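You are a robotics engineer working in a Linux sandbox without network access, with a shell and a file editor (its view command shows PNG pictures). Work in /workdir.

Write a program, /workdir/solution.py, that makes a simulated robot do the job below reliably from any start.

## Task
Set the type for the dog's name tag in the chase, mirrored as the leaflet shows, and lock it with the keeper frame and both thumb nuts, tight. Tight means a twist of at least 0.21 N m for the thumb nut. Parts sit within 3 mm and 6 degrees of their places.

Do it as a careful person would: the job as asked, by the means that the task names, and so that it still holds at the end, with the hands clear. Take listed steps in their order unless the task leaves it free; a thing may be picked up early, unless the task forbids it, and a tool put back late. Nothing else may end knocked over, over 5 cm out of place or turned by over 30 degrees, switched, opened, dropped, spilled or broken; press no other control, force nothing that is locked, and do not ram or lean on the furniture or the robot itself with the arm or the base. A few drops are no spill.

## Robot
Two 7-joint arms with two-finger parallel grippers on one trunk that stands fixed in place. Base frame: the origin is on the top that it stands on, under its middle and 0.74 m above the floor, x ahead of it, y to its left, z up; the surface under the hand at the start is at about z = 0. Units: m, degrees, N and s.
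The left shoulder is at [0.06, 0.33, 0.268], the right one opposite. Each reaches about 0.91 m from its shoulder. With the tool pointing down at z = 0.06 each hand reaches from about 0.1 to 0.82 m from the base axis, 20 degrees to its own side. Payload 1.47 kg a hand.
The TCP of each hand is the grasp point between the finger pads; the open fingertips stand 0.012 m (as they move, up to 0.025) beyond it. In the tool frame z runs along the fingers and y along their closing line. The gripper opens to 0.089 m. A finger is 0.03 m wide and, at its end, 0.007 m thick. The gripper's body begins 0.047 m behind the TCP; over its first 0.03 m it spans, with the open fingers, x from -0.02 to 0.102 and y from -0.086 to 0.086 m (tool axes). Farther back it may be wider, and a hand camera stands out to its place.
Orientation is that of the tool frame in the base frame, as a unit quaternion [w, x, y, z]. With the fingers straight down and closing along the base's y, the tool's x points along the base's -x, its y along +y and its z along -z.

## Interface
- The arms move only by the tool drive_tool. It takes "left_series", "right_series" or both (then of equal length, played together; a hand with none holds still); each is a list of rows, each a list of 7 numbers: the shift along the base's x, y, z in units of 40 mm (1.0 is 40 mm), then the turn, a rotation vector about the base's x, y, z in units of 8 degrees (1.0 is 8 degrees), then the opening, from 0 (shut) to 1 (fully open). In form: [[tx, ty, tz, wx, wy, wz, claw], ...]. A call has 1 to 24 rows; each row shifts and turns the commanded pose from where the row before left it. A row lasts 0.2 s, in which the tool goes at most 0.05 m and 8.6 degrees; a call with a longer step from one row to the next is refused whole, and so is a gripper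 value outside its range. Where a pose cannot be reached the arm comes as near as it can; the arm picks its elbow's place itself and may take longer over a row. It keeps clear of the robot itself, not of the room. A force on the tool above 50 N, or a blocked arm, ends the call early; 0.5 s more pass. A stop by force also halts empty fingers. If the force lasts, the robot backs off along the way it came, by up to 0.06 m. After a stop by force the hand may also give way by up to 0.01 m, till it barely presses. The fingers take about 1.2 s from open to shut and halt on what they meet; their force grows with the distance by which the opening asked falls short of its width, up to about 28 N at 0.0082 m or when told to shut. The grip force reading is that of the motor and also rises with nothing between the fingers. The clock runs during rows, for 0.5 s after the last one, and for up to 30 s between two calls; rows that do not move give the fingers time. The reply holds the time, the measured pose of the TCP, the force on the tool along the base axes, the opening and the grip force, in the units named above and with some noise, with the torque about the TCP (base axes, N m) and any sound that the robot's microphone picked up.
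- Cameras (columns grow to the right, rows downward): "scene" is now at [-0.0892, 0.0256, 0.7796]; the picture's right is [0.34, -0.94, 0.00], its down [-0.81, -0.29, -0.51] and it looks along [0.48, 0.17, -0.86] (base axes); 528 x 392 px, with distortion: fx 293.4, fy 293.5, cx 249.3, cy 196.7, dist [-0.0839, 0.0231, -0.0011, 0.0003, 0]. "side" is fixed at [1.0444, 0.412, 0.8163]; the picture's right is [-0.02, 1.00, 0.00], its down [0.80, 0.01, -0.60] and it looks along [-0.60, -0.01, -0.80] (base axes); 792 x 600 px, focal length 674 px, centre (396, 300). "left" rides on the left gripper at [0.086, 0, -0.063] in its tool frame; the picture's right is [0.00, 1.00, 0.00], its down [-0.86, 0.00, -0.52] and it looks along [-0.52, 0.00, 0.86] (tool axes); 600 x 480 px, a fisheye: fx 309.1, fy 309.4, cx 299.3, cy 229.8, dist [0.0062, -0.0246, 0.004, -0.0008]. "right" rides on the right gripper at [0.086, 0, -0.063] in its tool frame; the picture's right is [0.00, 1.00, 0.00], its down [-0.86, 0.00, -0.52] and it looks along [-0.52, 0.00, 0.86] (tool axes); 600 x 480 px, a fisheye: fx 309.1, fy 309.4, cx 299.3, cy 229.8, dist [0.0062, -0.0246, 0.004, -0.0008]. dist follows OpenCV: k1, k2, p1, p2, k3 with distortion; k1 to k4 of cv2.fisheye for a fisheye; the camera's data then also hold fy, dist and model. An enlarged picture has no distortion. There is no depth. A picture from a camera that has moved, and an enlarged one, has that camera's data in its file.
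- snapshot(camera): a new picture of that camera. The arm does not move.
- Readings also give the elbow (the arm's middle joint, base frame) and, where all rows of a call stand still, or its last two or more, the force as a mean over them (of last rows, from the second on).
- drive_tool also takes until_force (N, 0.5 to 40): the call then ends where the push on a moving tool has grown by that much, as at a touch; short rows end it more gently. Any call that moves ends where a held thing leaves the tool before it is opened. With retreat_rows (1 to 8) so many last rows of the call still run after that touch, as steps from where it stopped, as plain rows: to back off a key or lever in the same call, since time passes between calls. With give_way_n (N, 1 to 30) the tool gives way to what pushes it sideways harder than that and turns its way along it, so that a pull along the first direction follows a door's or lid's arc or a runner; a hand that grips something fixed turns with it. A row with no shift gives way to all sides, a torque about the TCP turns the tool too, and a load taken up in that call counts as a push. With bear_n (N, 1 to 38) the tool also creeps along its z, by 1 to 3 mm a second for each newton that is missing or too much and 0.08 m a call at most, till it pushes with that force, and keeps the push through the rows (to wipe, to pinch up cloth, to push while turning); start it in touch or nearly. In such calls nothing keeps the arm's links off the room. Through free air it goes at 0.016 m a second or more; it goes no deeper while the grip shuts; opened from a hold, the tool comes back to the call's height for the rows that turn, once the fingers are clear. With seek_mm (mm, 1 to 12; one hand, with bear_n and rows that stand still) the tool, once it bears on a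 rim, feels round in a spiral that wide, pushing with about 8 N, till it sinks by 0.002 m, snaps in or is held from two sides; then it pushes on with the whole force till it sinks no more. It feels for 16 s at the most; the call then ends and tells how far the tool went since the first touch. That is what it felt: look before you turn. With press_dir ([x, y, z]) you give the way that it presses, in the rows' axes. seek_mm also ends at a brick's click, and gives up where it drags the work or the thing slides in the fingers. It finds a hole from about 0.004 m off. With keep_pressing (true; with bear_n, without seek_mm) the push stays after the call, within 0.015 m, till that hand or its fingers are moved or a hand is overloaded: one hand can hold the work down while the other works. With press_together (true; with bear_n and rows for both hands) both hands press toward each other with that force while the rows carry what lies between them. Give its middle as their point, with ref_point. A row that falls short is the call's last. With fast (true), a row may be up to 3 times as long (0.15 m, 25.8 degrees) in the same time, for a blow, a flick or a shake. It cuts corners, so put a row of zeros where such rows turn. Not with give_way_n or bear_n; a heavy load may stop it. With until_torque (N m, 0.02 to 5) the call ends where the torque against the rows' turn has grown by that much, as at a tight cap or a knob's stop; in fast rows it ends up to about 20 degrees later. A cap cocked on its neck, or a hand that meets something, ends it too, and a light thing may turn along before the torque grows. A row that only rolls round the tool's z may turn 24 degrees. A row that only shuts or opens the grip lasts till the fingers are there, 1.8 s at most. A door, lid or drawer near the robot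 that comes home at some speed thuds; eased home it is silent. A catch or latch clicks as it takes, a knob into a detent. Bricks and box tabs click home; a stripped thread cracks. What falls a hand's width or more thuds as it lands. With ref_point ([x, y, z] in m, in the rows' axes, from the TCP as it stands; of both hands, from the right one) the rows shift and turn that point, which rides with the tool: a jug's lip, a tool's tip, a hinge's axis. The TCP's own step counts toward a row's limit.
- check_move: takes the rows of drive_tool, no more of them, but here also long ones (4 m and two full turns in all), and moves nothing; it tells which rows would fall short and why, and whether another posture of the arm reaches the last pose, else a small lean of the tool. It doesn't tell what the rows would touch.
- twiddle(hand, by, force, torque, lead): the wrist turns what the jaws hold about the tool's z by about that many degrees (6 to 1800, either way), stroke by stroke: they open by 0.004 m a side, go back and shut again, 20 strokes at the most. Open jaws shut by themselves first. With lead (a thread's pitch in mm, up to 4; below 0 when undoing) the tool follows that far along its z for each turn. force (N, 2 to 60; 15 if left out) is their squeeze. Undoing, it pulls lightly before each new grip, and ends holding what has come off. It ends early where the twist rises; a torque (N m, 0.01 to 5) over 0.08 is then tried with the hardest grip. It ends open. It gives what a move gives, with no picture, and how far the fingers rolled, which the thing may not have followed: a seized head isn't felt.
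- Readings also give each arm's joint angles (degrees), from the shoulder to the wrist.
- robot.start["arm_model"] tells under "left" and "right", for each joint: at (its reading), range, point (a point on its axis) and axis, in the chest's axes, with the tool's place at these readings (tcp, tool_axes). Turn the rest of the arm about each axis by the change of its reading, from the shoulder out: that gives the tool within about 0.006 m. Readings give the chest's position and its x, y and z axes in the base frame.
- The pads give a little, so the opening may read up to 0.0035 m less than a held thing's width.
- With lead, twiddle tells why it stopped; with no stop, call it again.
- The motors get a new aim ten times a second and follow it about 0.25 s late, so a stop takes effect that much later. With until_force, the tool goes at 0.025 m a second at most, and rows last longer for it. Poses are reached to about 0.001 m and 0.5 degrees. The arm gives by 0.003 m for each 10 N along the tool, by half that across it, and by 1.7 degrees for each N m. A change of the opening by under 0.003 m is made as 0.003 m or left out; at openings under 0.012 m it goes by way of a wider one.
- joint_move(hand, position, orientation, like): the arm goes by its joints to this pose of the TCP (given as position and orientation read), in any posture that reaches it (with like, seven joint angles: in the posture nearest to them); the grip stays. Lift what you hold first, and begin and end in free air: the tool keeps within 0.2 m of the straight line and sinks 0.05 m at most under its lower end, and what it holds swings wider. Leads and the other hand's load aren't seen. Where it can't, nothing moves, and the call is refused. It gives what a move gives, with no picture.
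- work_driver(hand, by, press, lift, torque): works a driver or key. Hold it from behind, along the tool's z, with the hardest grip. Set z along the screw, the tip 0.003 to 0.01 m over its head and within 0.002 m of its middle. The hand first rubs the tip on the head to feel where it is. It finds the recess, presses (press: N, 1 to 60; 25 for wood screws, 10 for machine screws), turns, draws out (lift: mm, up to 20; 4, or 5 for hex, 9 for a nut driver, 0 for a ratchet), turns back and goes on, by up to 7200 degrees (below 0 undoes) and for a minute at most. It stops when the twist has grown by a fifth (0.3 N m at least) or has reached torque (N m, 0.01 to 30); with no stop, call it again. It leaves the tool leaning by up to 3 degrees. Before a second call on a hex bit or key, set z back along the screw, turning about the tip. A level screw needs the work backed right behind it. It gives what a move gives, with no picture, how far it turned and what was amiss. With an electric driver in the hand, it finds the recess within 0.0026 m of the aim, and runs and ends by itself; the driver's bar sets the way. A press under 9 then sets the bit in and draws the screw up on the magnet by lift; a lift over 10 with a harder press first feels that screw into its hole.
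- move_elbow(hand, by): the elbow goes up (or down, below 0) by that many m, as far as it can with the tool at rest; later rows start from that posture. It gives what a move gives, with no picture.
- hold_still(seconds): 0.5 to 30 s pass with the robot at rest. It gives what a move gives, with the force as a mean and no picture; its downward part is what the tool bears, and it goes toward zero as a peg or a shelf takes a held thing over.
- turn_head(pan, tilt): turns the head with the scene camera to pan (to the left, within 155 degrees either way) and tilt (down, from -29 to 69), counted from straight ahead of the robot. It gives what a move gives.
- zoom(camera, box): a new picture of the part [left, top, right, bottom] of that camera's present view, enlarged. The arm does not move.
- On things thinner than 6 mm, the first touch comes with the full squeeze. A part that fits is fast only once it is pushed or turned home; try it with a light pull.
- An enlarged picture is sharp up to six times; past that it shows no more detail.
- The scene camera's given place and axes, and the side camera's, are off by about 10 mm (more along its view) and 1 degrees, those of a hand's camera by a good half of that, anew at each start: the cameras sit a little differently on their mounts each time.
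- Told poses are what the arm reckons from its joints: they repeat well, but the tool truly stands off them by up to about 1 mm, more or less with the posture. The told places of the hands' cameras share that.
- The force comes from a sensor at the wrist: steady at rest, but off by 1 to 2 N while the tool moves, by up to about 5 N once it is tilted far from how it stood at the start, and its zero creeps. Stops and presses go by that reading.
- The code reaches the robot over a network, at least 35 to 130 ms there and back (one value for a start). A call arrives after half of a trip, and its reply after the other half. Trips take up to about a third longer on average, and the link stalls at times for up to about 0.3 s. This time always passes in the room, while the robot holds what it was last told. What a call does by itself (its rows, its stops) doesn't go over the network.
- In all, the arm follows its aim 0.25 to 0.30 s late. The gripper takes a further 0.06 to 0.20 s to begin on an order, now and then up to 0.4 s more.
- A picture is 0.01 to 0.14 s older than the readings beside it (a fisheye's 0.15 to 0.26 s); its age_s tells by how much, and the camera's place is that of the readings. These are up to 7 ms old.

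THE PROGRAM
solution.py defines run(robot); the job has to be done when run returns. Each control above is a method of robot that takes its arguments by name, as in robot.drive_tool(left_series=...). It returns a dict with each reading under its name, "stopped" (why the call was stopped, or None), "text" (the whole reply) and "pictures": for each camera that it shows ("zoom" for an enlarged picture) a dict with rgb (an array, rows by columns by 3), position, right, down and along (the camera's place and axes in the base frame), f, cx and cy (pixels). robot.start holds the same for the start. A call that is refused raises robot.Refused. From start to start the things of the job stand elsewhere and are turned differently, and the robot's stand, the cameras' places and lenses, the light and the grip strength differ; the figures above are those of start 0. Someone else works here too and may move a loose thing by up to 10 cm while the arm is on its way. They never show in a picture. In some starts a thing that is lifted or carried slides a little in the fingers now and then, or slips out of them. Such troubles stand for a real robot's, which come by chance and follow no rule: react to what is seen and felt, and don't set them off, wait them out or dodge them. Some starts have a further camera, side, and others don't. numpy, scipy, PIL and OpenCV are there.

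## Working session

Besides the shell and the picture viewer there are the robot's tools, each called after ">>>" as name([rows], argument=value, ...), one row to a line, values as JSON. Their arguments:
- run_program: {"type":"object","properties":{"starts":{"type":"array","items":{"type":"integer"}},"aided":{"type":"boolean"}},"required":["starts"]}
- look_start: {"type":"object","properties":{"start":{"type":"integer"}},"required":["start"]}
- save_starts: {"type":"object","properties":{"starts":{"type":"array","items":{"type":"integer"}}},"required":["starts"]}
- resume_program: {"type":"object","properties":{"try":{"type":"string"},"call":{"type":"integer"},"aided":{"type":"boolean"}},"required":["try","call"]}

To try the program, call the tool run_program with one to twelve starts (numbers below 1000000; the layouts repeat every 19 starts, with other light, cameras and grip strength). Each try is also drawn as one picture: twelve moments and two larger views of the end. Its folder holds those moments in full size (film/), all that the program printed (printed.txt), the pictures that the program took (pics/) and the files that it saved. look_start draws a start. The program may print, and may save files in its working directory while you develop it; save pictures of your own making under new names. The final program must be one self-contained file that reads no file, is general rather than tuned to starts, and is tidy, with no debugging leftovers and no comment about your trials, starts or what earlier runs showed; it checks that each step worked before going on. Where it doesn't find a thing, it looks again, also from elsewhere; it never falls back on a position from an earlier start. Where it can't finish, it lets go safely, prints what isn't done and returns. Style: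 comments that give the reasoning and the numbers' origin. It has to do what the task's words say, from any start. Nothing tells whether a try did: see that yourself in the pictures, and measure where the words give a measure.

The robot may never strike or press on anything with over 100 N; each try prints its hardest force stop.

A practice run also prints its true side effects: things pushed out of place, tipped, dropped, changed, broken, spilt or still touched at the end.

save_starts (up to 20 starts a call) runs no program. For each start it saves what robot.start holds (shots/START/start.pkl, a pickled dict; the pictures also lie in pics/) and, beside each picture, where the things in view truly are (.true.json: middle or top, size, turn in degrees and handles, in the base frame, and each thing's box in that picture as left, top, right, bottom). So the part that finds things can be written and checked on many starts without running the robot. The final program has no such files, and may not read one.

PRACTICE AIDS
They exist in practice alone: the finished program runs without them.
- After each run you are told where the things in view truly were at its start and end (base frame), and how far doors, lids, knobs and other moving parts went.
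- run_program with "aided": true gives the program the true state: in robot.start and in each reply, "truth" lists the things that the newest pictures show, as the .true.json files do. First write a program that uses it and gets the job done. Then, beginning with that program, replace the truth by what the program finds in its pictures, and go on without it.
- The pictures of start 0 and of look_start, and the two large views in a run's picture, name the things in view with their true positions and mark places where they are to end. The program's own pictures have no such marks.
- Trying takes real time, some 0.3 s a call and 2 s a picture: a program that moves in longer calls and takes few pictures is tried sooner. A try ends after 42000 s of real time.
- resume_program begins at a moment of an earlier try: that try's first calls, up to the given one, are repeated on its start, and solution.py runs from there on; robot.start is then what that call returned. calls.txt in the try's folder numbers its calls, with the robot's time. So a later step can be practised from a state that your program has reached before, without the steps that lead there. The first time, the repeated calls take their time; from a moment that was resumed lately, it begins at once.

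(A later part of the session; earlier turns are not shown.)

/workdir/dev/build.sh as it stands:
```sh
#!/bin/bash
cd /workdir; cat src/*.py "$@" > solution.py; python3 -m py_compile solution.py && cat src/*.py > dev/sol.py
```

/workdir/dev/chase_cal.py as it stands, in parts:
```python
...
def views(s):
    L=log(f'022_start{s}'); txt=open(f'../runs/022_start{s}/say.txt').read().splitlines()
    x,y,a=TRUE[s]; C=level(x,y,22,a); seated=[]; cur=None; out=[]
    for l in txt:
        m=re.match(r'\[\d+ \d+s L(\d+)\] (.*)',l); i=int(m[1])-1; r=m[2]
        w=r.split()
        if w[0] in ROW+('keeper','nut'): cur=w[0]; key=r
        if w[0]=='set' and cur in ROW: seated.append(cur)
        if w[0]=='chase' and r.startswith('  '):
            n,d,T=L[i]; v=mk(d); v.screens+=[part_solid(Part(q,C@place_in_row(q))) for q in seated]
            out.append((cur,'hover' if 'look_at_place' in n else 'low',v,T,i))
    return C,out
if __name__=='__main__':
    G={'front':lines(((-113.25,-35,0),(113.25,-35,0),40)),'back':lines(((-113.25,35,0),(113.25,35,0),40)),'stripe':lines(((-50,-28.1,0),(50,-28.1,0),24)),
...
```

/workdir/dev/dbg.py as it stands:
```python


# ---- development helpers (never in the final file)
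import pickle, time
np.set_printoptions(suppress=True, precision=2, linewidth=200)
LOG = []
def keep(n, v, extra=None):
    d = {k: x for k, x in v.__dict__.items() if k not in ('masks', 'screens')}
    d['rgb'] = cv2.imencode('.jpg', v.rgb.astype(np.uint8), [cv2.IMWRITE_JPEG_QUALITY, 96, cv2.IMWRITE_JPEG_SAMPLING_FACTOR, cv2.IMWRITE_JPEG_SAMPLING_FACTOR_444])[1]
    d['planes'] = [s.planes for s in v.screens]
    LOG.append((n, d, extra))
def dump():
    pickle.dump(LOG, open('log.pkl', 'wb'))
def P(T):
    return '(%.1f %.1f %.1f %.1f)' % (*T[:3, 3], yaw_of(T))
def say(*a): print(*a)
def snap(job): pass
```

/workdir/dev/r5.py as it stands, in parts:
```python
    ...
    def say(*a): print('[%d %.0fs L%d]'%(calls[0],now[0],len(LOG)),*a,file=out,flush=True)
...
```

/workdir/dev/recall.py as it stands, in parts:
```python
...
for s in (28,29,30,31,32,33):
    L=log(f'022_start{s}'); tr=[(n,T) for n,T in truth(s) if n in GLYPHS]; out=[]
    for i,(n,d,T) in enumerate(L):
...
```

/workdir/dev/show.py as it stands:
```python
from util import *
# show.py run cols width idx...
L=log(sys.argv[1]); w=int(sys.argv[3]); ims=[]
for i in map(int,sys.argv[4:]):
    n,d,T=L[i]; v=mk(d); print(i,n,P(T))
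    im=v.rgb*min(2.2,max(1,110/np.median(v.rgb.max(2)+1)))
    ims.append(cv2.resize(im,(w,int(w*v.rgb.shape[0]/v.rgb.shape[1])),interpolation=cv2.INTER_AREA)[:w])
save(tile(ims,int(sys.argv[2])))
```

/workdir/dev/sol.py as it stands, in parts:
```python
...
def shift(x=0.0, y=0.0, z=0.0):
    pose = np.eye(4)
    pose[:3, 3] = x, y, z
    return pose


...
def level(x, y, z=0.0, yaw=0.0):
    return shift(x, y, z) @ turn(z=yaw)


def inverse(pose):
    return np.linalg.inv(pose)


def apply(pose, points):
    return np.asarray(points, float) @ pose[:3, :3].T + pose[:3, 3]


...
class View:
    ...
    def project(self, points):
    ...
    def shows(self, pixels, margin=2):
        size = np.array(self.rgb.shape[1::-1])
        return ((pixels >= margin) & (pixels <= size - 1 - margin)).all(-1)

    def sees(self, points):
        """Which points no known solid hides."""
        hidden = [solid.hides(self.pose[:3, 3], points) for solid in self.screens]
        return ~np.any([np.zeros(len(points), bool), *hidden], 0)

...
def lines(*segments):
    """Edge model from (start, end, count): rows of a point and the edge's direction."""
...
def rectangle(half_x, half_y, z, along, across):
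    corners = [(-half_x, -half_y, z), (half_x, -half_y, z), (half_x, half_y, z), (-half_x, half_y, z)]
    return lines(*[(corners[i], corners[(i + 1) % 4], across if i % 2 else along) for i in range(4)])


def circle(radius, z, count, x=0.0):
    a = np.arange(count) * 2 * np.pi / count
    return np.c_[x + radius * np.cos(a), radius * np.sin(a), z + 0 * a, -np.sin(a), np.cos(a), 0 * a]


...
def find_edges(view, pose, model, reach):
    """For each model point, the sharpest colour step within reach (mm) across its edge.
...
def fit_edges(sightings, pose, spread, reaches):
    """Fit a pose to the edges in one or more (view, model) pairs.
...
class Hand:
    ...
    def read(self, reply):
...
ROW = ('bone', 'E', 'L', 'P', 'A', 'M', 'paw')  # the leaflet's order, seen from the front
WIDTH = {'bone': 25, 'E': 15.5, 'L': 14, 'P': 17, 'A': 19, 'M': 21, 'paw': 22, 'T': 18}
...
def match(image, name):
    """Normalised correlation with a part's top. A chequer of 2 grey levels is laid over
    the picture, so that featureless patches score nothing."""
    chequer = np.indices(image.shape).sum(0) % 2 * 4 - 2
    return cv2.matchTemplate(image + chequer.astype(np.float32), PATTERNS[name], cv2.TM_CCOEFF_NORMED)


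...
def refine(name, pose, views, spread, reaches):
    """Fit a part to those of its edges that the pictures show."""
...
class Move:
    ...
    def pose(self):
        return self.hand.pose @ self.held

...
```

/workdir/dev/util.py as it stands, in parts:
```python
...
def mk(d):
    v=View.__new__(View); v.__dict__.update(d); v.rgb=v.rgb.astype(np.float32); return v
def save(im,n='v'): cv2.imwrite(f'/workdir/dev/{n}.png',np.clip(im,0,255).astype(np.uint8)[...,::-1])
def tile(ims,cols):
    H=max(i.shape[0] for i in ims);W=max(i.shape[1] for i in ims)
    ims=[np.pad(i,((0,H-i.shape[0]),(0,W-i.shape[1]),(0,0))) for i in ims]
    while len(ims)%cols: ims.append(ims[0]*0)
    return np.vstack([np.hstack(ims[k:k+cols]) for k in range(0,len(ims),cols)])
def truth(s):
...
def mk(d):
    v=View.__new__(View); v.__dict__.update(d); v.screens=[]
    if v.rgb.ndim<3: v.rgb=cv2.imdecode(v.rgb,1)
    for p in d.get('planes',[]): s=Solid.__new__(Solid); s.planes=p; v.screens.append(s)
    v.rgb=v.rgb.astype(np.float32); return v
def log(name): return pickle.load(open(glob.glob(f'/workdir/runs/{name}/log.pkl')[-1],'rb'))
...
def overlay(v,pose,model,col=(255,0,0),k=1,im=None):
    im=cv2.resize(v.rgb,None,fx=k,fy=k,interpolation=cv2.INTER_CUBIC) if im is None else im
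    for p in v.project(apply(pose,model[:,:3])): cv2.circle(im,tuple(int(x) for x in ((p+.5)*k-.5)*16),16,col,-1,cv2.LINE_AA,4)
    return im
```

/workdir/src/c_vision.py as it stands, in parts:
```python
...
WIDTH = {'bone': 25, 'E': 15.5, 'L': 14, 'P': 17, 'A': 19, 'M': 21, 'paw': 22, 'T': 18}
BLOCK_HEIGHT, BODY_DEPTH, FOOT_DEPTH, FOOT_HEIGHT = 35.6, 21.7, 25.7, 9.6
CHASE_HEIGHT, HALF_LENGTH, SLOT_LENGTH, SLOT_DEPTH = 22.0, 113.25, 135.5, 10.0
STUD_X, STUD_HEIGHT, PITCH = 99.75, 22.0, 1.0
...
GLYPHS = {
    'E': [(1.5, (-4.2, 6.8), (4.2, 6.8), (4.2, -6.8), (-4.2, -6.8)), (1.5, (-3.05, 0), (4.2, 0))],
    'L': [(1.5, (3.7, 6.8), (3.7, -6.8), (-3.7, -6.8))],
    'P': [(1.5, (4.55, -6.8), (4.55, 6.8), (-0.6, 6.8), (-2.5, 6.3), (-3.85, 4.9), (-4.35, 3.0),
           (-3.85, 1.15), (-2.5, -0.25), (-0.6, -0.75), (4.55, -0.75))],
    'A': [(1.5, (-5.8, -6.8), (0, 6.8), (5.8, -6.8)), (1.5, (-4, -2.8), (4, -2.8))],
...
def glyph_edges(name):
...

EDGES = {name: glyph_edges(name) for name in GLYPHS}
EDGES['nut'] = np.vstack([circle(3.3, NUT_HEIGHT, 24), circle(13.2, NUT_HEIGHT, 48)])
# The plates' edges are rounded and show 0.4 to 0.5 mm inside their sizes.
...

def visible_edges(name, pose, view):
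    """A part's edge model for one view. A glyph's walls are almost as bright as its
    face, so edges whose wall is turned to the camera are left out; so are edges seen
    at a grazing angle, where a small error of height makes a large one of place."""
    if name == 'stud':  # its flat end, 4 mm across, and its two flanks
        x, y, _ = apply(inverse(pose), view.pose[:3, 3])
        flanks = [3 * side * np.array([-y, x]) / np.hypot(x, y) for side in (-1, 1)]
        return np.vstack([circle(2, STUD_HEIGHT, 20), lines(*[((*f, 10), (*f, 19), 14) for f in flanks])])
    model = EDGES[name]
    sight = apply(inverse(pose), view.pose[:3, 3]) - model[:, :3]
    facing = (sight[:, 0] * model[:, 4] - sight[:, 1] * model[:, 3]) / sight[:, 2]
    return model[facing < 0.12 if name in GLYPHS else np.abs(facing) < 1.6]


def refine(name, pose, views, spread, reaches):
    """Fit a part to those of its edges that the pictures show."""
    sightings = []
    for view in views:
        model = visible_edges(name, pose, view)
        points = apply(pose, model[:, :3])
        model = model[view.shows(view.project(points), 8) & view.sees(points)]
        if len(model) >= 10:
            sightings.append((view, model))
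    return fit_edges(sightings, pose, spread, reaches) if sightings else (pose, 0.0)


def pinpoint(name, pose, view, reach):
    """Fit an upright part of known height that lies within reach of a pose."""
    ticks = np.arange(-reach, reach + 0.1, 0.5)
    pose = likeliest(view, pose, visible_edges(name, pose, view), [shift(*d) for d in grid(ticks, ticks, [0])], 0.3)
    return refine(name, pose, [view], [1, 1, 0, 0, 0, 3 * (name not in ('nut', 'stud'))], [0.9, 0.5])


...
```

View /workdir/runs/032_start35/film.png

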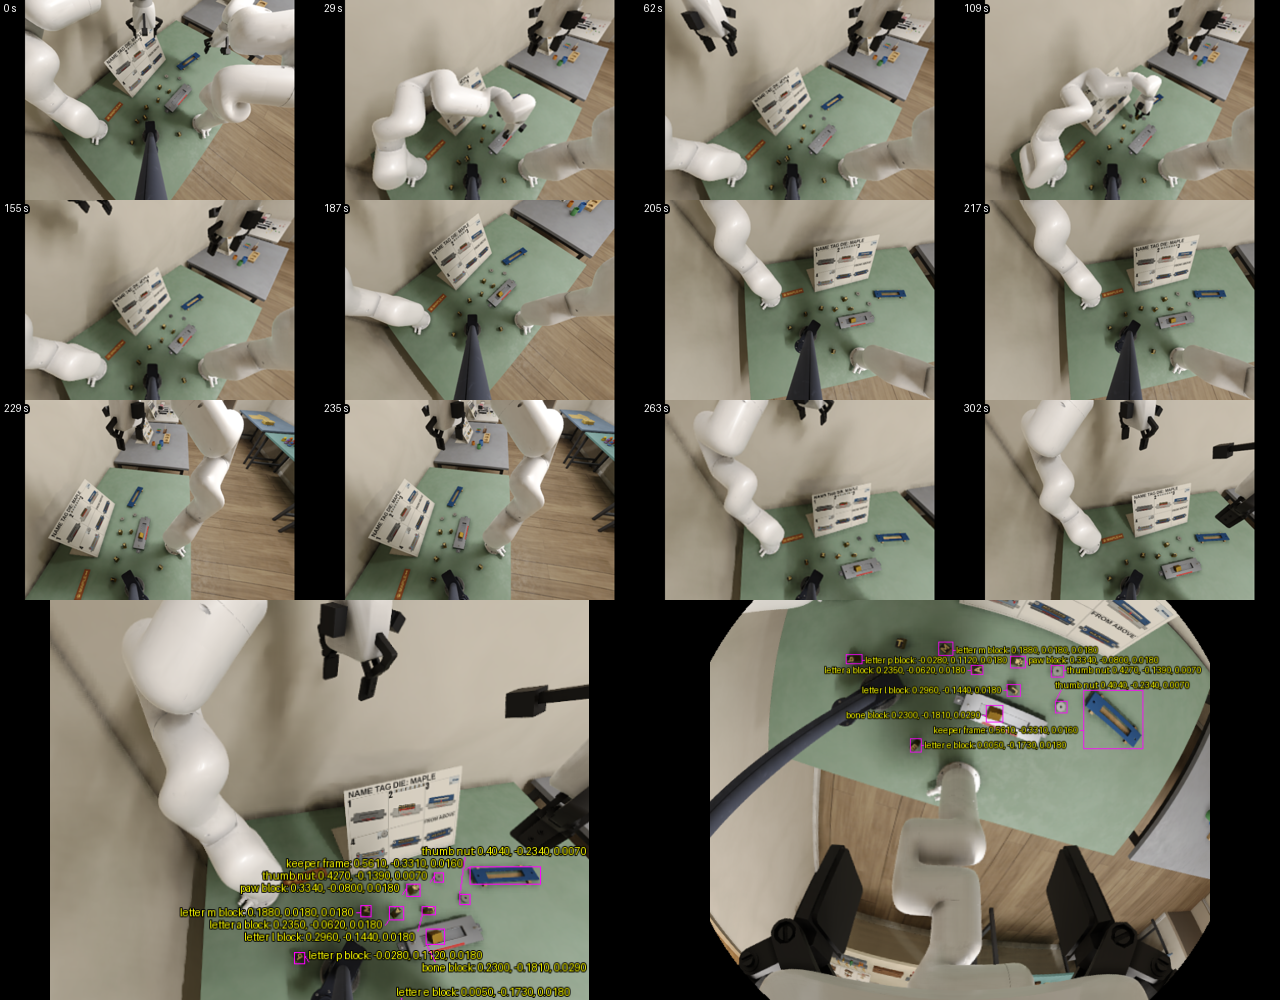

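```bash
cd /workdir && grep -n -A14 "^\[20[0-9].* P " runs/032_start37/say.txt | cut -c1-150 | head -30; sed -n 1,30p runs/032_start35/say.txt | cut -c1-150 | tail -14;  cd dev && python3 show.py 032_start37 3 420 38 39 40 41 42 43
```

```text
27:[201 173s L39] P left (180, -25, 7) 15 False
28-[203 180s L40]   at grasp (96.1 35.4 0.0 178.9) (92.1 35.5 -0.9 178.2) 0.7
29-[206 183s L41]   gripped 22.0 (0.2 0.0 -0.3 -0.1) 0.75
30-[212 192s L43]   hold? 22.0 (-2.9 0.1 0.0 -1.2) 0.64
31-[212 192s L43]   tracked [-26.76  -0.21  20.42  -0.02  27.77   0.01] 0.6
32-[213 200s L43]   down True (240.7 -280.9 13.4 -44.8)
33-[213 200s L43]   TROUBLE something lies where the P was to stand
34-[213 200s L43]   recover 22.0 (198.0 -238.3 37.3 135.6)
35-[213 200s L43]   loose [('T', '(169.8 80.4 0.0 -42.0)', 0.94), ('A', '(204.4 -40.4 0.0 108.0)', 0.92), ('M', '(313.4 -11.3 0.0 132.0)', 0.89), ('pa
36-[218 209s L44]   hold? 22.0 (-0.1 0.1 -0.0 0.9) 0.39
37-[218 209s L44]   tracked [-39.93  -0.93  34.23   0.01 -15.09  -0.01] 0.68
38-[220 217s L44]   down True (96.0 34.8 -1.2 179.0)
39-[233 233s L48] P right (180, 0, -8.600000000000001) 42 True
40-[235 238s L49]   at grasp (185.9 32.5 0.0 178.7) (185.6 32.5 -0.5 178.7) 1.0
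41-[238 240s L50]   gripped 22.0 (-0.3 -0.1 0.3 -0.3) 0.98
[109 64s L1] (436.7 -21.1 0.0 -39.0) [('keeper', '(560.5 -329.9 12.0 126.5)', 1.0), ('nut', '(405.3 -232.7 0.0 0.0)', 0.98), ('bone', '(121.1 31.2 0.0
[117 88s L3] bone left (0, -15, 7) 10 False
[119 100s L4]   at grasp (121.5 30.5 0.0 29.6) (121.3 30.6 -0.0 29.4) 0.95
[122 104s L5]   gripped 22.0 (-0.0 -0.0 -0.4 0.5) 0.95
[129 116s L7]   down True (365.7 -162.8 0.1 -45.0)
[135 120s L9] bone left (0, 0.0, 0.0) 21 True
[137 125s L10]   at grasp (365.4 -162.5 0.0 -45.2) (364.8 -162.0 -1.0 -45.4) 0.98
[140 128s L11]   gripped 22.0 (-0.5 -0.2 -0.8 -0.0) 0.98
[143 132s L12]   STOP joint_move stopped (left hand): the held thing left the tool; the commanded pose is now the measured one
[143 132s L12]   TROUBLE stopped (left hand): the held thing left the tool; the commanded pose is now the measured one
[143 132s L12]   recover 0.0 (211.4 -166.3 113.5 -44.7)
[143 132s L12]   loose [('nut', '(427.1 -139.8 0.0 0.0)', 0.97), ('nut', '(404.5 -234.5 0.0 0.0)', 0.95), ('M', '(188.4 19.0 0.0 18.0)', 0.92), ('T', 
[433 295s L12]   NOT FOUND
[433 295s L12]   TROUBLE the bone could not be put in its place
38 look_round/line_up (130.7 35.2 104.1 -0.2)
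39 close_look/pick (104.8 35.0 41.0 -0.7)
40 close_look/pick (101.2 35.2 41.0 -2.0)
41 close_look/check_hold (125.7 33.7 103.1 -2.1)
42 close_look/check_hold (218.5 -256.7 104.4 135.0)
43 close_look/check_hold (224.4 33.2 85.2 -0.8)
```

View /workdir/dev/v.png

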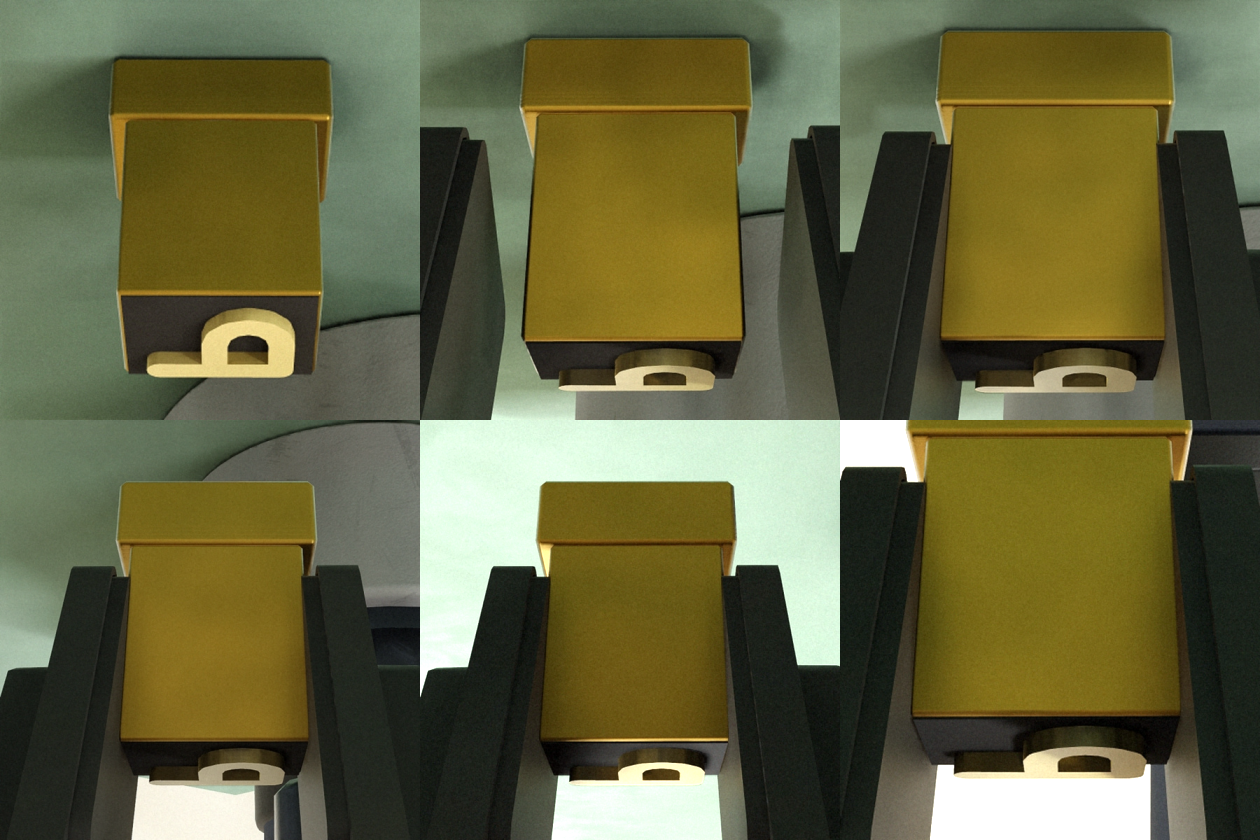

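```bash
cd /workdir
cd dev && cat > blk_data.py <<'EOF'
from util import *
import re
def cases(run):
    """(name, kind, view, pose from say) for the hover close-up and the at-grasp view"""
    L=log(run); out=[]
    for l in open(f'../runs/{run}/say.txt'):
        m=re.match(r'\[\d+ \d+s L(\d+)\] (.*)',l); i=int(m[1])-1; r=m[2]; w=r.split()
        if w[0] in ROW+('keeper','nut') and w[1] in('left','right'): cur=w[0]; key=eval(r[r.index('('):r.index(')')+1]); hv=i
        if r.startswith('  at grasp') and cur in ROW:
            a,b=[list(map(float,x.split())) for x in re.findall(r'\(([^)]*)\)',r)]
            out.append((cur,key,hv,i,level(*a),level(*b),float(w[-1])))
    return L,out
RUNS=[f'022_start{s}' for s in (28,30,31,32,33)]+[f'032_start{s}' for s in (34,35,36,37)]
if __name__=='__main__':
    R={}
    for run in RUNS:
        L,cs=cases(run)
        for name,key,hv,i,a,b,sh in cs:
            if sh<0.9: continue
            for idx in (hv,i):
                v=mk(L[idx][1]); pose,sh2=refine(name,b,[v],[1,1,0,0,0,2],[1.2,.8,.5])
                eye=apply(inverse(pose),v.pose[:3,3]); w=WIDTH[name]/2
                if abs(eye[0])<40 or sh2<0.8: continue
                s=np.sign(eye[0]); X=s*w
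                G={'top':(lines(((X,-9,32.6),(X,9,32.6),12)),2),'foottop':(lines(((X,-9,9.6),(X,9,9.6),12)),2),'bottom':(lines(((X,-11,0),(X,11,0),12)),2),
                   'b+':(lines(((X,10.85,11),(X,10.85,31),12)),1),'b-':(lines(((X,-10.85,11),(X,-10.85,31),12)),1),'f+':(lines(((X,12.85,1.5),(X,12.85,8.5),8)),1),'f-':(lines(((X,-12.85,1.5),(X,-12.85,8.5),8)),1),
                   't+':(lines(((-w,10.85,32.6),(w,10.85,32.6),10)),1),'t-':(lines(((-w,-10.85,32.6),(w,-10.85,32.6),10)),1)}
                for g,(m,ax) in G.items():
                    px,nrm,f=find_edges(v,pose,m,1.5); e=np.eye(3)[ax]
                    p0=v.project(apply(pose,m[:,:3])); p1=v.project(apply(pose,m[:,:3]+e))
                    d=((px-p0)*nrm).sum(1)/((p1-p0)*nrm).sum(1)
                    R.setdefault((g,'hover' if idx==hv else 'grasp'),[]).append((np.median(d[f]) if f.sum()>3 else np.nan,f.mean(),name))
    for k,r in sorted(R.items()):
        d=np.array([x[0] for x in r]); print(k,len(r),'med %.2f'%np.nanmedian(d),'q',np.nanpercentile(d,[10,25,75,90]).round(2),'found %.2f'%np.mean([x[1] for x in r]), {n:round(float(np.nanmedian([x[0] for x in r if x[2]==n])),1) for n in ROW} if k[1]=='grasp' and k[0] in('top','foottop','bottom') else '')
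EOF
python3 blk_data.py 2>&1 | grep -v Warn
```

```text
('b+', 'grasp') 62 med -0.01 q [-0.14 -0.1   0.07  0.29] found 0.98 
('b+', 'hover') 62 med 0.62 q [-0.06 -0.02  0.88  1.06] found 0.96 
('b-', 'grasp') 62 med -0.07 q [-0.7  -0.22  0.01  0.05] found 0.98 
('b-', 'hover') 62 med -0.76 q [-1.13 -1.02 -0.1  -0.03] found 0.95 
('bottom', 'grasp') 62 med 0.55 q [0.01 0.19 0.77 0.88] found 0.99 {'bone': 0.6, 'E': 0.6, 'L': 0.7, 'P': 0.2, 'A': 0.5, 'M': 0.5, 'paw': 0.6}
('bottom', 'hover') 62 med 0.19 q [-0.31 -0.06  0.4   0.69] found 0.99 
('f+', 'grasp') 62 med -0.23 q [-0.36 -0.33 -0.11 -0.02] found 0.98 
('f+', 'hover') 62 med -0.23 q [-0.36 -0.31 -0.15 -0.03] found 0.98 
('f-', 'grasp') 62 med 0.13 q [-0.11 -0.03  0.27  0.33] found 0.98 
('f-', 'hover') 62 med 0.18 q [-0.1   0.07  0.24  0.31] found 0.99 
('foottop', 'grasp') 62 med 0.47 q [-0.42  0.16  0.61  0.79] found 0.99 {'bone': 0.5, 'E': 0.2, 'L': 0.2, 'P': 0.3, 'A': 0.5, 'M': 0.5, 'paw': 0.6}
('foottop', 'hover') 62 med 0.53 q [0.3  0.41 0.61 0.85] found 0.99 
('t+', 'grasp') 62 med 0.09 q [-0.17  0.02  0.17  0.25] found 1.00 
('t+', 'hover') 62 med -0.25 q [-0.38 -0.32 -0.11  0.07] found 0.99 
('t-', 'grasp') 62 med -0.22 q [-0.34 -0.29 -0.05  0.12] found 1.00 
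('t-', 'hover') 62 med 0.13 q [-0.27 -0.16  0.25  0.29] found 1.00 
('top', 'grasp') 62 med 1.73 q [1.47 1.64 1.85 1.98] found 0.91 {'bone': 1.7, 'E': 1.7, 'L': 1.7, 'P': 1.7, 'A': 1.8, 'M': 1.8, 'paw': 1.8}
('top', 'hover') 62 med 2.35 q [1.95 2.17 2.53 2.64] found 1.00 
```

```bash
cd /workdir/dev && cat > t.py <<'EOF'
from blk_data import *
L,cs=cases('032_start36'); ims=[]
for name,key,hv,i,a,b,sh in cs[:6:2]:
  for idx in (hv,i):
    v=mk(L[idx][1]); pose,_=refine(name,b,[v],[1,1,0,0,0,2],[1.2,.8,.5]); w=WIDTH[name]/2
    m=np.vstack([rectangle(w,10.85,33.6,6,6),rectangle(w,12.85,10,6,6),rectangle(w,12.85,0,6,6)])
    k=480/v.rgb.shape[1]; im=overlay(v,pose,m,(255,0,0),k=k); ims.append(im[:520]); print(name,key,v.rgb.shape)
save(tile(ims[::2]+ims[1::2],3))
EOF
python3 t.py
```

```text
bone (0, 0.0, 0.0) (600, 600, 3)
bone (0, 0.0, 0.0) (600, 600, 3)
L (0, 0, 10.100000000000001) (600, 600, 3)
L (0, 0, 10.100000000000001) (600, 600, 3)
A (0, 0, 7.600000000000001) (600, 600, 3)
A (0, 0, 7.600000000000001) (600, 600, 3)
```

View /workdir/dev/v.png

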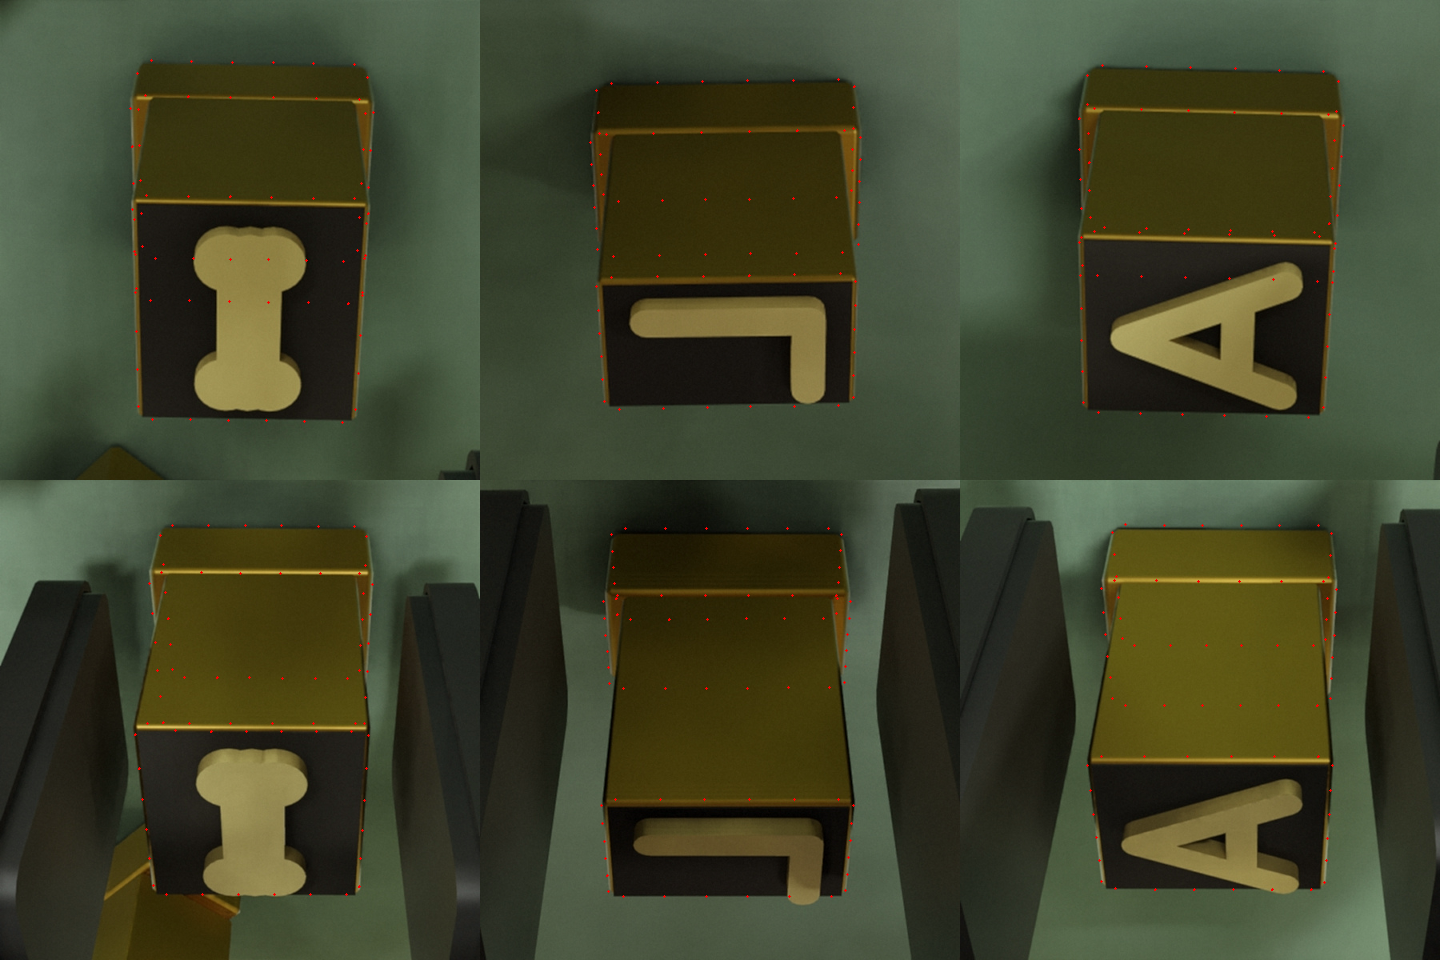

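```bash
cd /workdir/dev && cat > t.py <<'EOF'
from blk_data import *
R={}
for run in RUNS:
    L,cs=cases(run)
    for name,key,hv,i,a,b,sh in cs:
        if sh<0.9: continue
        for idx in (hv,i):
            v=mk(L[idx][1]); pose,sh2=refine(name,b,[v],[1,1,0,0,0,2],[1.2,.8,.5])
            eye=apply(inverse(pose),v.pose[:3,3]); w=WIDTH[name]/2
            if abs(eye[0])<40 or sh2<0.8: continue
            s=np.sign(eye[0]); X=s*w; p=s*(w-0.75); Z=33.7
            G={'top':(lines(((p,-9,Z),(p,9,Z),12)),(s,0,0)),'far':(lines(((-p,-9,Z),(-p,9,Z),12)),(-s,0,0)),'foottop':(lines(((X,-9,10.1),(X,9,10.1),12)),(s,0,0)),'bottom':(lines(((X,-11,.5),(X,11,.5),12)),(s,0,0)),
               't+':(lines(((-w+1,10.5,Z),(w-1,10.5,Z),10)),(0,1,0)),'t-':(lines(((-w+1,-10.5,Z),(w-1,-10.5,Z),10)),(0,-1,0))}
            for g,(m,e) in G.items():
                px,nrm,f=find_edges(v,pose,m,1.0)
                p0=v.project(apply(pose,m[:,:3])); p1=v.project(apply(pose,m[:,:3]+e))
                d=((px-p0)*nrm).sum(1)/((p1-p0)*nrm).sum(1)
                R.setdefault((g,'hover' if idx==hv else 'grasp'),[]).append((np.median(d[f]) if f.sum()>3 else np.nan,f.mean(),name))
for k,r in sorted(R.items()):
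    d=np.array([x[0] for x in r]); print(k,len(r),'med %.2f'%np.nanmedian(d),'q',np.nanpercentile(d,[10,25,75,90]).round(2),'found %.2f'%np.mean([x[1] for x in r]), {n:round(float(np.nanmedian([x[0] for x in r if x[2]==n])),1) for n in ROW} if k[1]=='hover' and k[0] in('top','far') else '')
EOF
python3 t.py 2>&1 | grep -v Warn
```

```text
('bottom', 'grasp') 62 med -0.03 q [-0.33 -0.23  0.22  0.32] found 0.99 
('bottom', 'hover') 62 med 0.11 q [-0.07  0.04  0.25  0.33] found 0.99 
('far', 'grasp') 62 med 0.58 q [0.46 0.51 0.67 0.76] found 0.95 
('far', 'hover') 62 med 0.36 q [-0.49 -0.02  0.39  0.42] found 0.99 {'bone': 0.0, 'E': 0.4, 'L': 0.3, 'P': 0.3, 'A': 0.4, 'M': -0.5, 'paw': 0.4}
('foottop', 'grasp') 62 med 0.03 q [-0.22 -0.1   0.3   0.9 ] found 0.99 
('foottop', 'hover') 62 med -0.02 q [-0.16 -0.06  0.04  0.09] found 0.99 
('t+', 'grasp') 62 med 0.26 q [-0.07  0.04  0.36  0.39] found 1.00 
('t+', 'hover') 62 med -0.02 q [-0.12 -0.07  0.09  0.32] found 1.00 
('t-', 'grasp') 62 med 0.39 q [0.02 0.12 0.46 0.49] found 1.00 
('t-', 'hover') 62 med 0.11 q [-0.03  0.01  0.43  0.5 ] found 1.00 
('top', 'grasp') 62 med 0.01 q [-0.18 -0.1   0.13  0.18] found 0.99 
('top', 'hover') 62 med 0.04 q [-0.04 -0.01  0.08  0.15] found 1.00 {'bone': -0.0, 'E': 0.0, 'L': 0.0, 'P': 0.1, 'A': 0.0, 'M': -0.0, 'paw': 0.1}
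```

```bash
cd /workdir && python3 - <<'EOF'
p='src/c_vision.py'; s=open(p).read()
s=s.replace("""EDGES = {name: glyph_edges(name) for name in GLYPHS}
""","""def wall_edges(name):
    \"\"\"The lines across a block's walls: the black plate's rim, the foot's top and its bottom.\"\"\"
    half = WIDTH[name] / 2
    return np.vstack([rectangle(half - 0.72, BODY_DEPTH / 2 - 0.72, BODY_HEIGHT, 16, 16),
                      *[rectangle(half, FOOT_DEPTH / 2, z, 16, 16) for z in (10.1, 0.5)]])


WALLS = {name: wall_edges(name) for name in GLYPHS}
EDGES = {name: glyph_edges(name) for name in GLYPHS}
""").replace("BLOCK_HEIGHT, BODY_DEPTH, FOOT_DEPTH, FOOT_HEIGHT = 35.6, 21.7, 25.7, 9.6","BLOCK_HEIGHT, BODY_HEIGHT, BODY_DEPTH, FOOT_DEPTH, FOOT_HEIGHT = 35.6, 33.7, 21.7, 25.7, 9.6")
a=s.index("def visible_edges"); b=s.index("def pinpoint")
s=s[:a]+'''def visible_edges(name, pose, view):
    """The edges of a part that one view shows well. A glyph's walls are almost as bright
    as its face, so edges whose wall is turned to the camera are left out; so are edges
    seen at a grazing angle, where a small error of height makes a large one of place."""
    eye = apply(inverse(pose), view.pose[:3, 3])

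    def facing(model, least, most):
        sight = eye - model[:, :3]
        slope = (sight[:, 0] * model[:, 4] - sight[:, 1] * model[:, 3]) / np.maximum(sight[:, 2], 1)
        return model[(slope > least) & (slope < most)]

    if name == 'stud':  # its flat end, 4 mm across, and its two flanks
        flanks = [3 * side * np.array([-eye[1], eye[0]]) / np.hypot(*eye[:2]) for side in (-1, 1)]
        model = np.vstack([circle(2, STUD_HEIGHT, 20), lines(*[((*f, 10), (*f, 19), 14) for f in flanks])])
    elif name in GLYPHS:
        model = np.vstack([facing(EDGES[name], -2.5, 0.12), facing(WALLS[name], 0.3, np.inf)])
    else:
        model = facing(EDGES[name], -1.6, 1.6)
    points = apply(pose, model[:, :3])
    return model[view.shows(view.project(points), 8) & view.sees(points)]


def refine(name, pose, views, spread, reaches):
    """Fit a part to those of its edges that the pictures show."""
    sightings = [(view, visible_edges(name, pose, view)) for view in views]
    sightings = [(view, model) for view, model in sightings if len(model) >= 10]
    return fit_edges(sightings, pose, spread, reaches) if sightings else (pose, 0.0)


'''+s[b:]
open(p,'w').write(s)
EOF
dev/build.sh dev/dbg.py dev/r5.py; cd dev; cat > t.py <<'EOF'
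from blk_data import *
def E(C,T):
    d=inverse(C)@T; return np.r_[d[:3,3],Rotation.from_matrix(d[:3,:3]).as_rotvec(degrees=True)]
R={}
for run in RUNS:
    L,cs=cases(run); tr=dict((n,T) for n,T in truth(int(run.split('start')[1])) if n in GLYPHS)
    for name,key,hv,i,a,b,sh in cs:
        H,G,C=[mk(L[k][1]) for k in (hv,i,i+1)]
        p0,s0=pinpoint(name,a@shift(1,-1),H,2.5)
        p1,s1=refine(name,p0,[H,G],[2,2,2,0,0,2],[1.6,.8,.5]); p1,s1=refine(name,p1,[G],[1,1,0,0,0,2],[.8,.5])
        sp=[1,.5,1.5,0,1.5,1] if key[0]%180==0 else [.5,1,1.5,1.5,0,1]
        p2,s2=refine(name,p1,[G],sp,[1.2,.8,.5]); p3,s3=refine(name,p1,[C],sp,[1.2,.8,.5])
        e=E(p1,p2); sg=np.sign(apply(inverse(p1),G.pose[:3,3])[0]); e[[0,4]]*=sg
        R.setdefault('lean' if key[1] else 'up',[]).append(np.r_[s0,s1,s2,s3,p1[2,3],e[[0,2,4]],E(p2,p3)[[0,2,4]]])
        if min(s0,s1,s2,s3)<0.8 or key[1]: print(run,name,key,P(p0),P(p1),np.round([s0,s1,s2,s3],2),e.round(1))
for k,r in R.items(): r=np.array(r); print(k,len(r),'\n',r.mean(0),'\n',r.std(0),'\n',r.min(0))
EOF
python3 t.py
```

```text
022_start28 P (90, 15, 0) (785.2 477.2 0.0 -40.3) (785.1 477.1 -0.1 -40.4) [1.   0.9  0.81 0.88] [ 0.  -0.1  0.1 -0.3  0.   0.1]
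022_start30 L (180, -15, 7) (110.8 28.0 0.0 174.3) (110.7 28.1 -0.2 174.2) [0.97 0.81 0.82 0.75] [-2.9 -0.6 -3.   0.  -4.8 -0. ]
022_start31 E (180, -15, 0) (131.7 -32.1 0.0 -148.8) (131.4 -32.2 -0.2 -149.1) [0.98 0.85 0.85 0.86] [-0.2 -0.  -0.3  0.  -0.7 -0. ]
022_start33 L (90, 0, -7) (521.9 -117.9 0.0 -11.7) (521.6 -117.6 0.5 -11.4) [0.72 0.62 0.67 0.65] [-0.  -0.   0.7 -1.8  0.  -0.1]
032_start34 E (180, 0, -9.350000000000001) (24.7 -98.8 0.0 122.8) (24.8 -99.4 1.2 122.7) [0.96 0.65 0.97 0.95] [-1.4 -0.  -1.2 -0.   0.4  0.1]
032_start34 A (0, 0, 7.600000000000001) (116.0 84.5 0.0 26.2) (116.6 84.7 -0.0 11.6) [0.94 0.03 0.1  0.  ] [-5.1 -0.1 -6.6  0.  -2.6 -7.4]
032_start34 A (0, -15, 7) (97.3 28.9 0.0 21.7) (97.3 28.9 0.4 22.4) [0.89 0.8  0.83 0.83] [-0.8  0.  -0.7 -0.  -0.7 -0.6]
032_start34 paw (0, 15, 0) (108.6 -184.8 0.0 -173.1) (108.9 -184.7 -1.0 -173.2) [1.   0.96 0.97 0.96] [ 0.1 -0.   0.1  0.  -0.1 -0. ]
032_start35 bone (0, -15, 7) (121.1 30.3 0.0 29.7) (120.3 30.0 -0.2 29.6) [0.84 0.72 0.81 0.81] [-0.3 -0.  -0.5 -0.  -0.8  0.1]
032_start36 paw (0, 0, -7) (222.1 -174.8 0.0 33.8) (221.7 -175.0 -0.9 33.8) [0.75 0.71 0.73 0.7 ] [ 0.4 -0.   0.1  0.  -0.4 -0. ]
032_start37 P (180, -25, 7) (96.1 35.4 0.0 179.2) (96.5 35.4 0.1 178.9) [0.8  0.77 0.77 0.77] [-0.4 -0.  -0.5 -0.  -1.9 -0.1]
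up 61 
 [ 0.97  0.95  0.95  0.94 -0.07 -0.31 -0.36 -0.17  0.09  0.03  0.08] 
 [0.05 0.14 0.13 0.14 0.38 0.75 0.93 0.54 0.72 0.87 0.45] 
 [ 0.72  0.03  0.1   0.   -0.91 -5.13 -6.64 -2.56 -0.65 -1.7  -0.33]
lean 7 
 [ 0.93  0.83  0.84  0.84 -0.19 -0.64 -0.69 -1.29  0.08  0.07 -0.1 ] 
 [0.08 0.08 0.06 0.07 0.39 0.96 0.98 1.53 0.12 0.12 0.15] 
 [ 0.8   0.72  0.77  0.75 -1.02 -2.91 -3.   -4.75 -0.14 -0.08 -0.42]
```

```bash
cd /workdir/dev && cat > t.py <<'EOF'
from blk_data import *
ims=[]
for run,nm in (('022_start30','L'),('032_start34','E'),('032_start36','paw'),('022_start33','L')):
    L,cs=cases(run); name,key,hv,i,a,b,sh=[c for c in cs if c[0]==nm][0]
    H,G=[mk(L[k][1]) for k in (hv,i)]
    p0,s0=pinpoint(name,a@shift(1,-1),H,2.5)
    p1,s1=refine(name,p0,[H,G],[2,2,2,0,0,2],[1.6,.8,.5]); print(P(p0),P(p1),P(b),s1); p1,s1=refine(name,p1,[G],[1,1,0,0,0,2],[.8,.5])
    for v,p in ((H,p0),(G,p1)):
        v2=mk(L[hv if v is H else i][1]); v2.rgb=np.clip(v2.rgb*110/np.median(v2.rgb.max(2)),0,255); ims.append(overlay(v2,p,visible_edges(name,p,v),(255,0,0),k=.62))
save(tile(ims[::2]+ims[1::2],4))
EOF
python3 t.py
```

```text
(110.8 28.0 0.0 174.3) (110.6 28.1 -0.2 174.2) (107.7 28.9 -2.6 174.1) 0.8928571428571429
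(24.7 -98.8 0.0 122.8) (25.0 -99.4 1.2 122.7) (24.9 -99.5 1.3 122.9) 0.8041666666666667
(222.1 -174.8 0.0 33.8) (221.7 -175.0 -0.9 33.8) (221.7 -175.0 -0.9 33.7) 0.7361111111111112
(521.9 -117.9 0.0 -11.7) (521.8 -117.7 0.5 -11.4) (521.6 -117.7 0.5 -11.6) 0.6052631578947368
```

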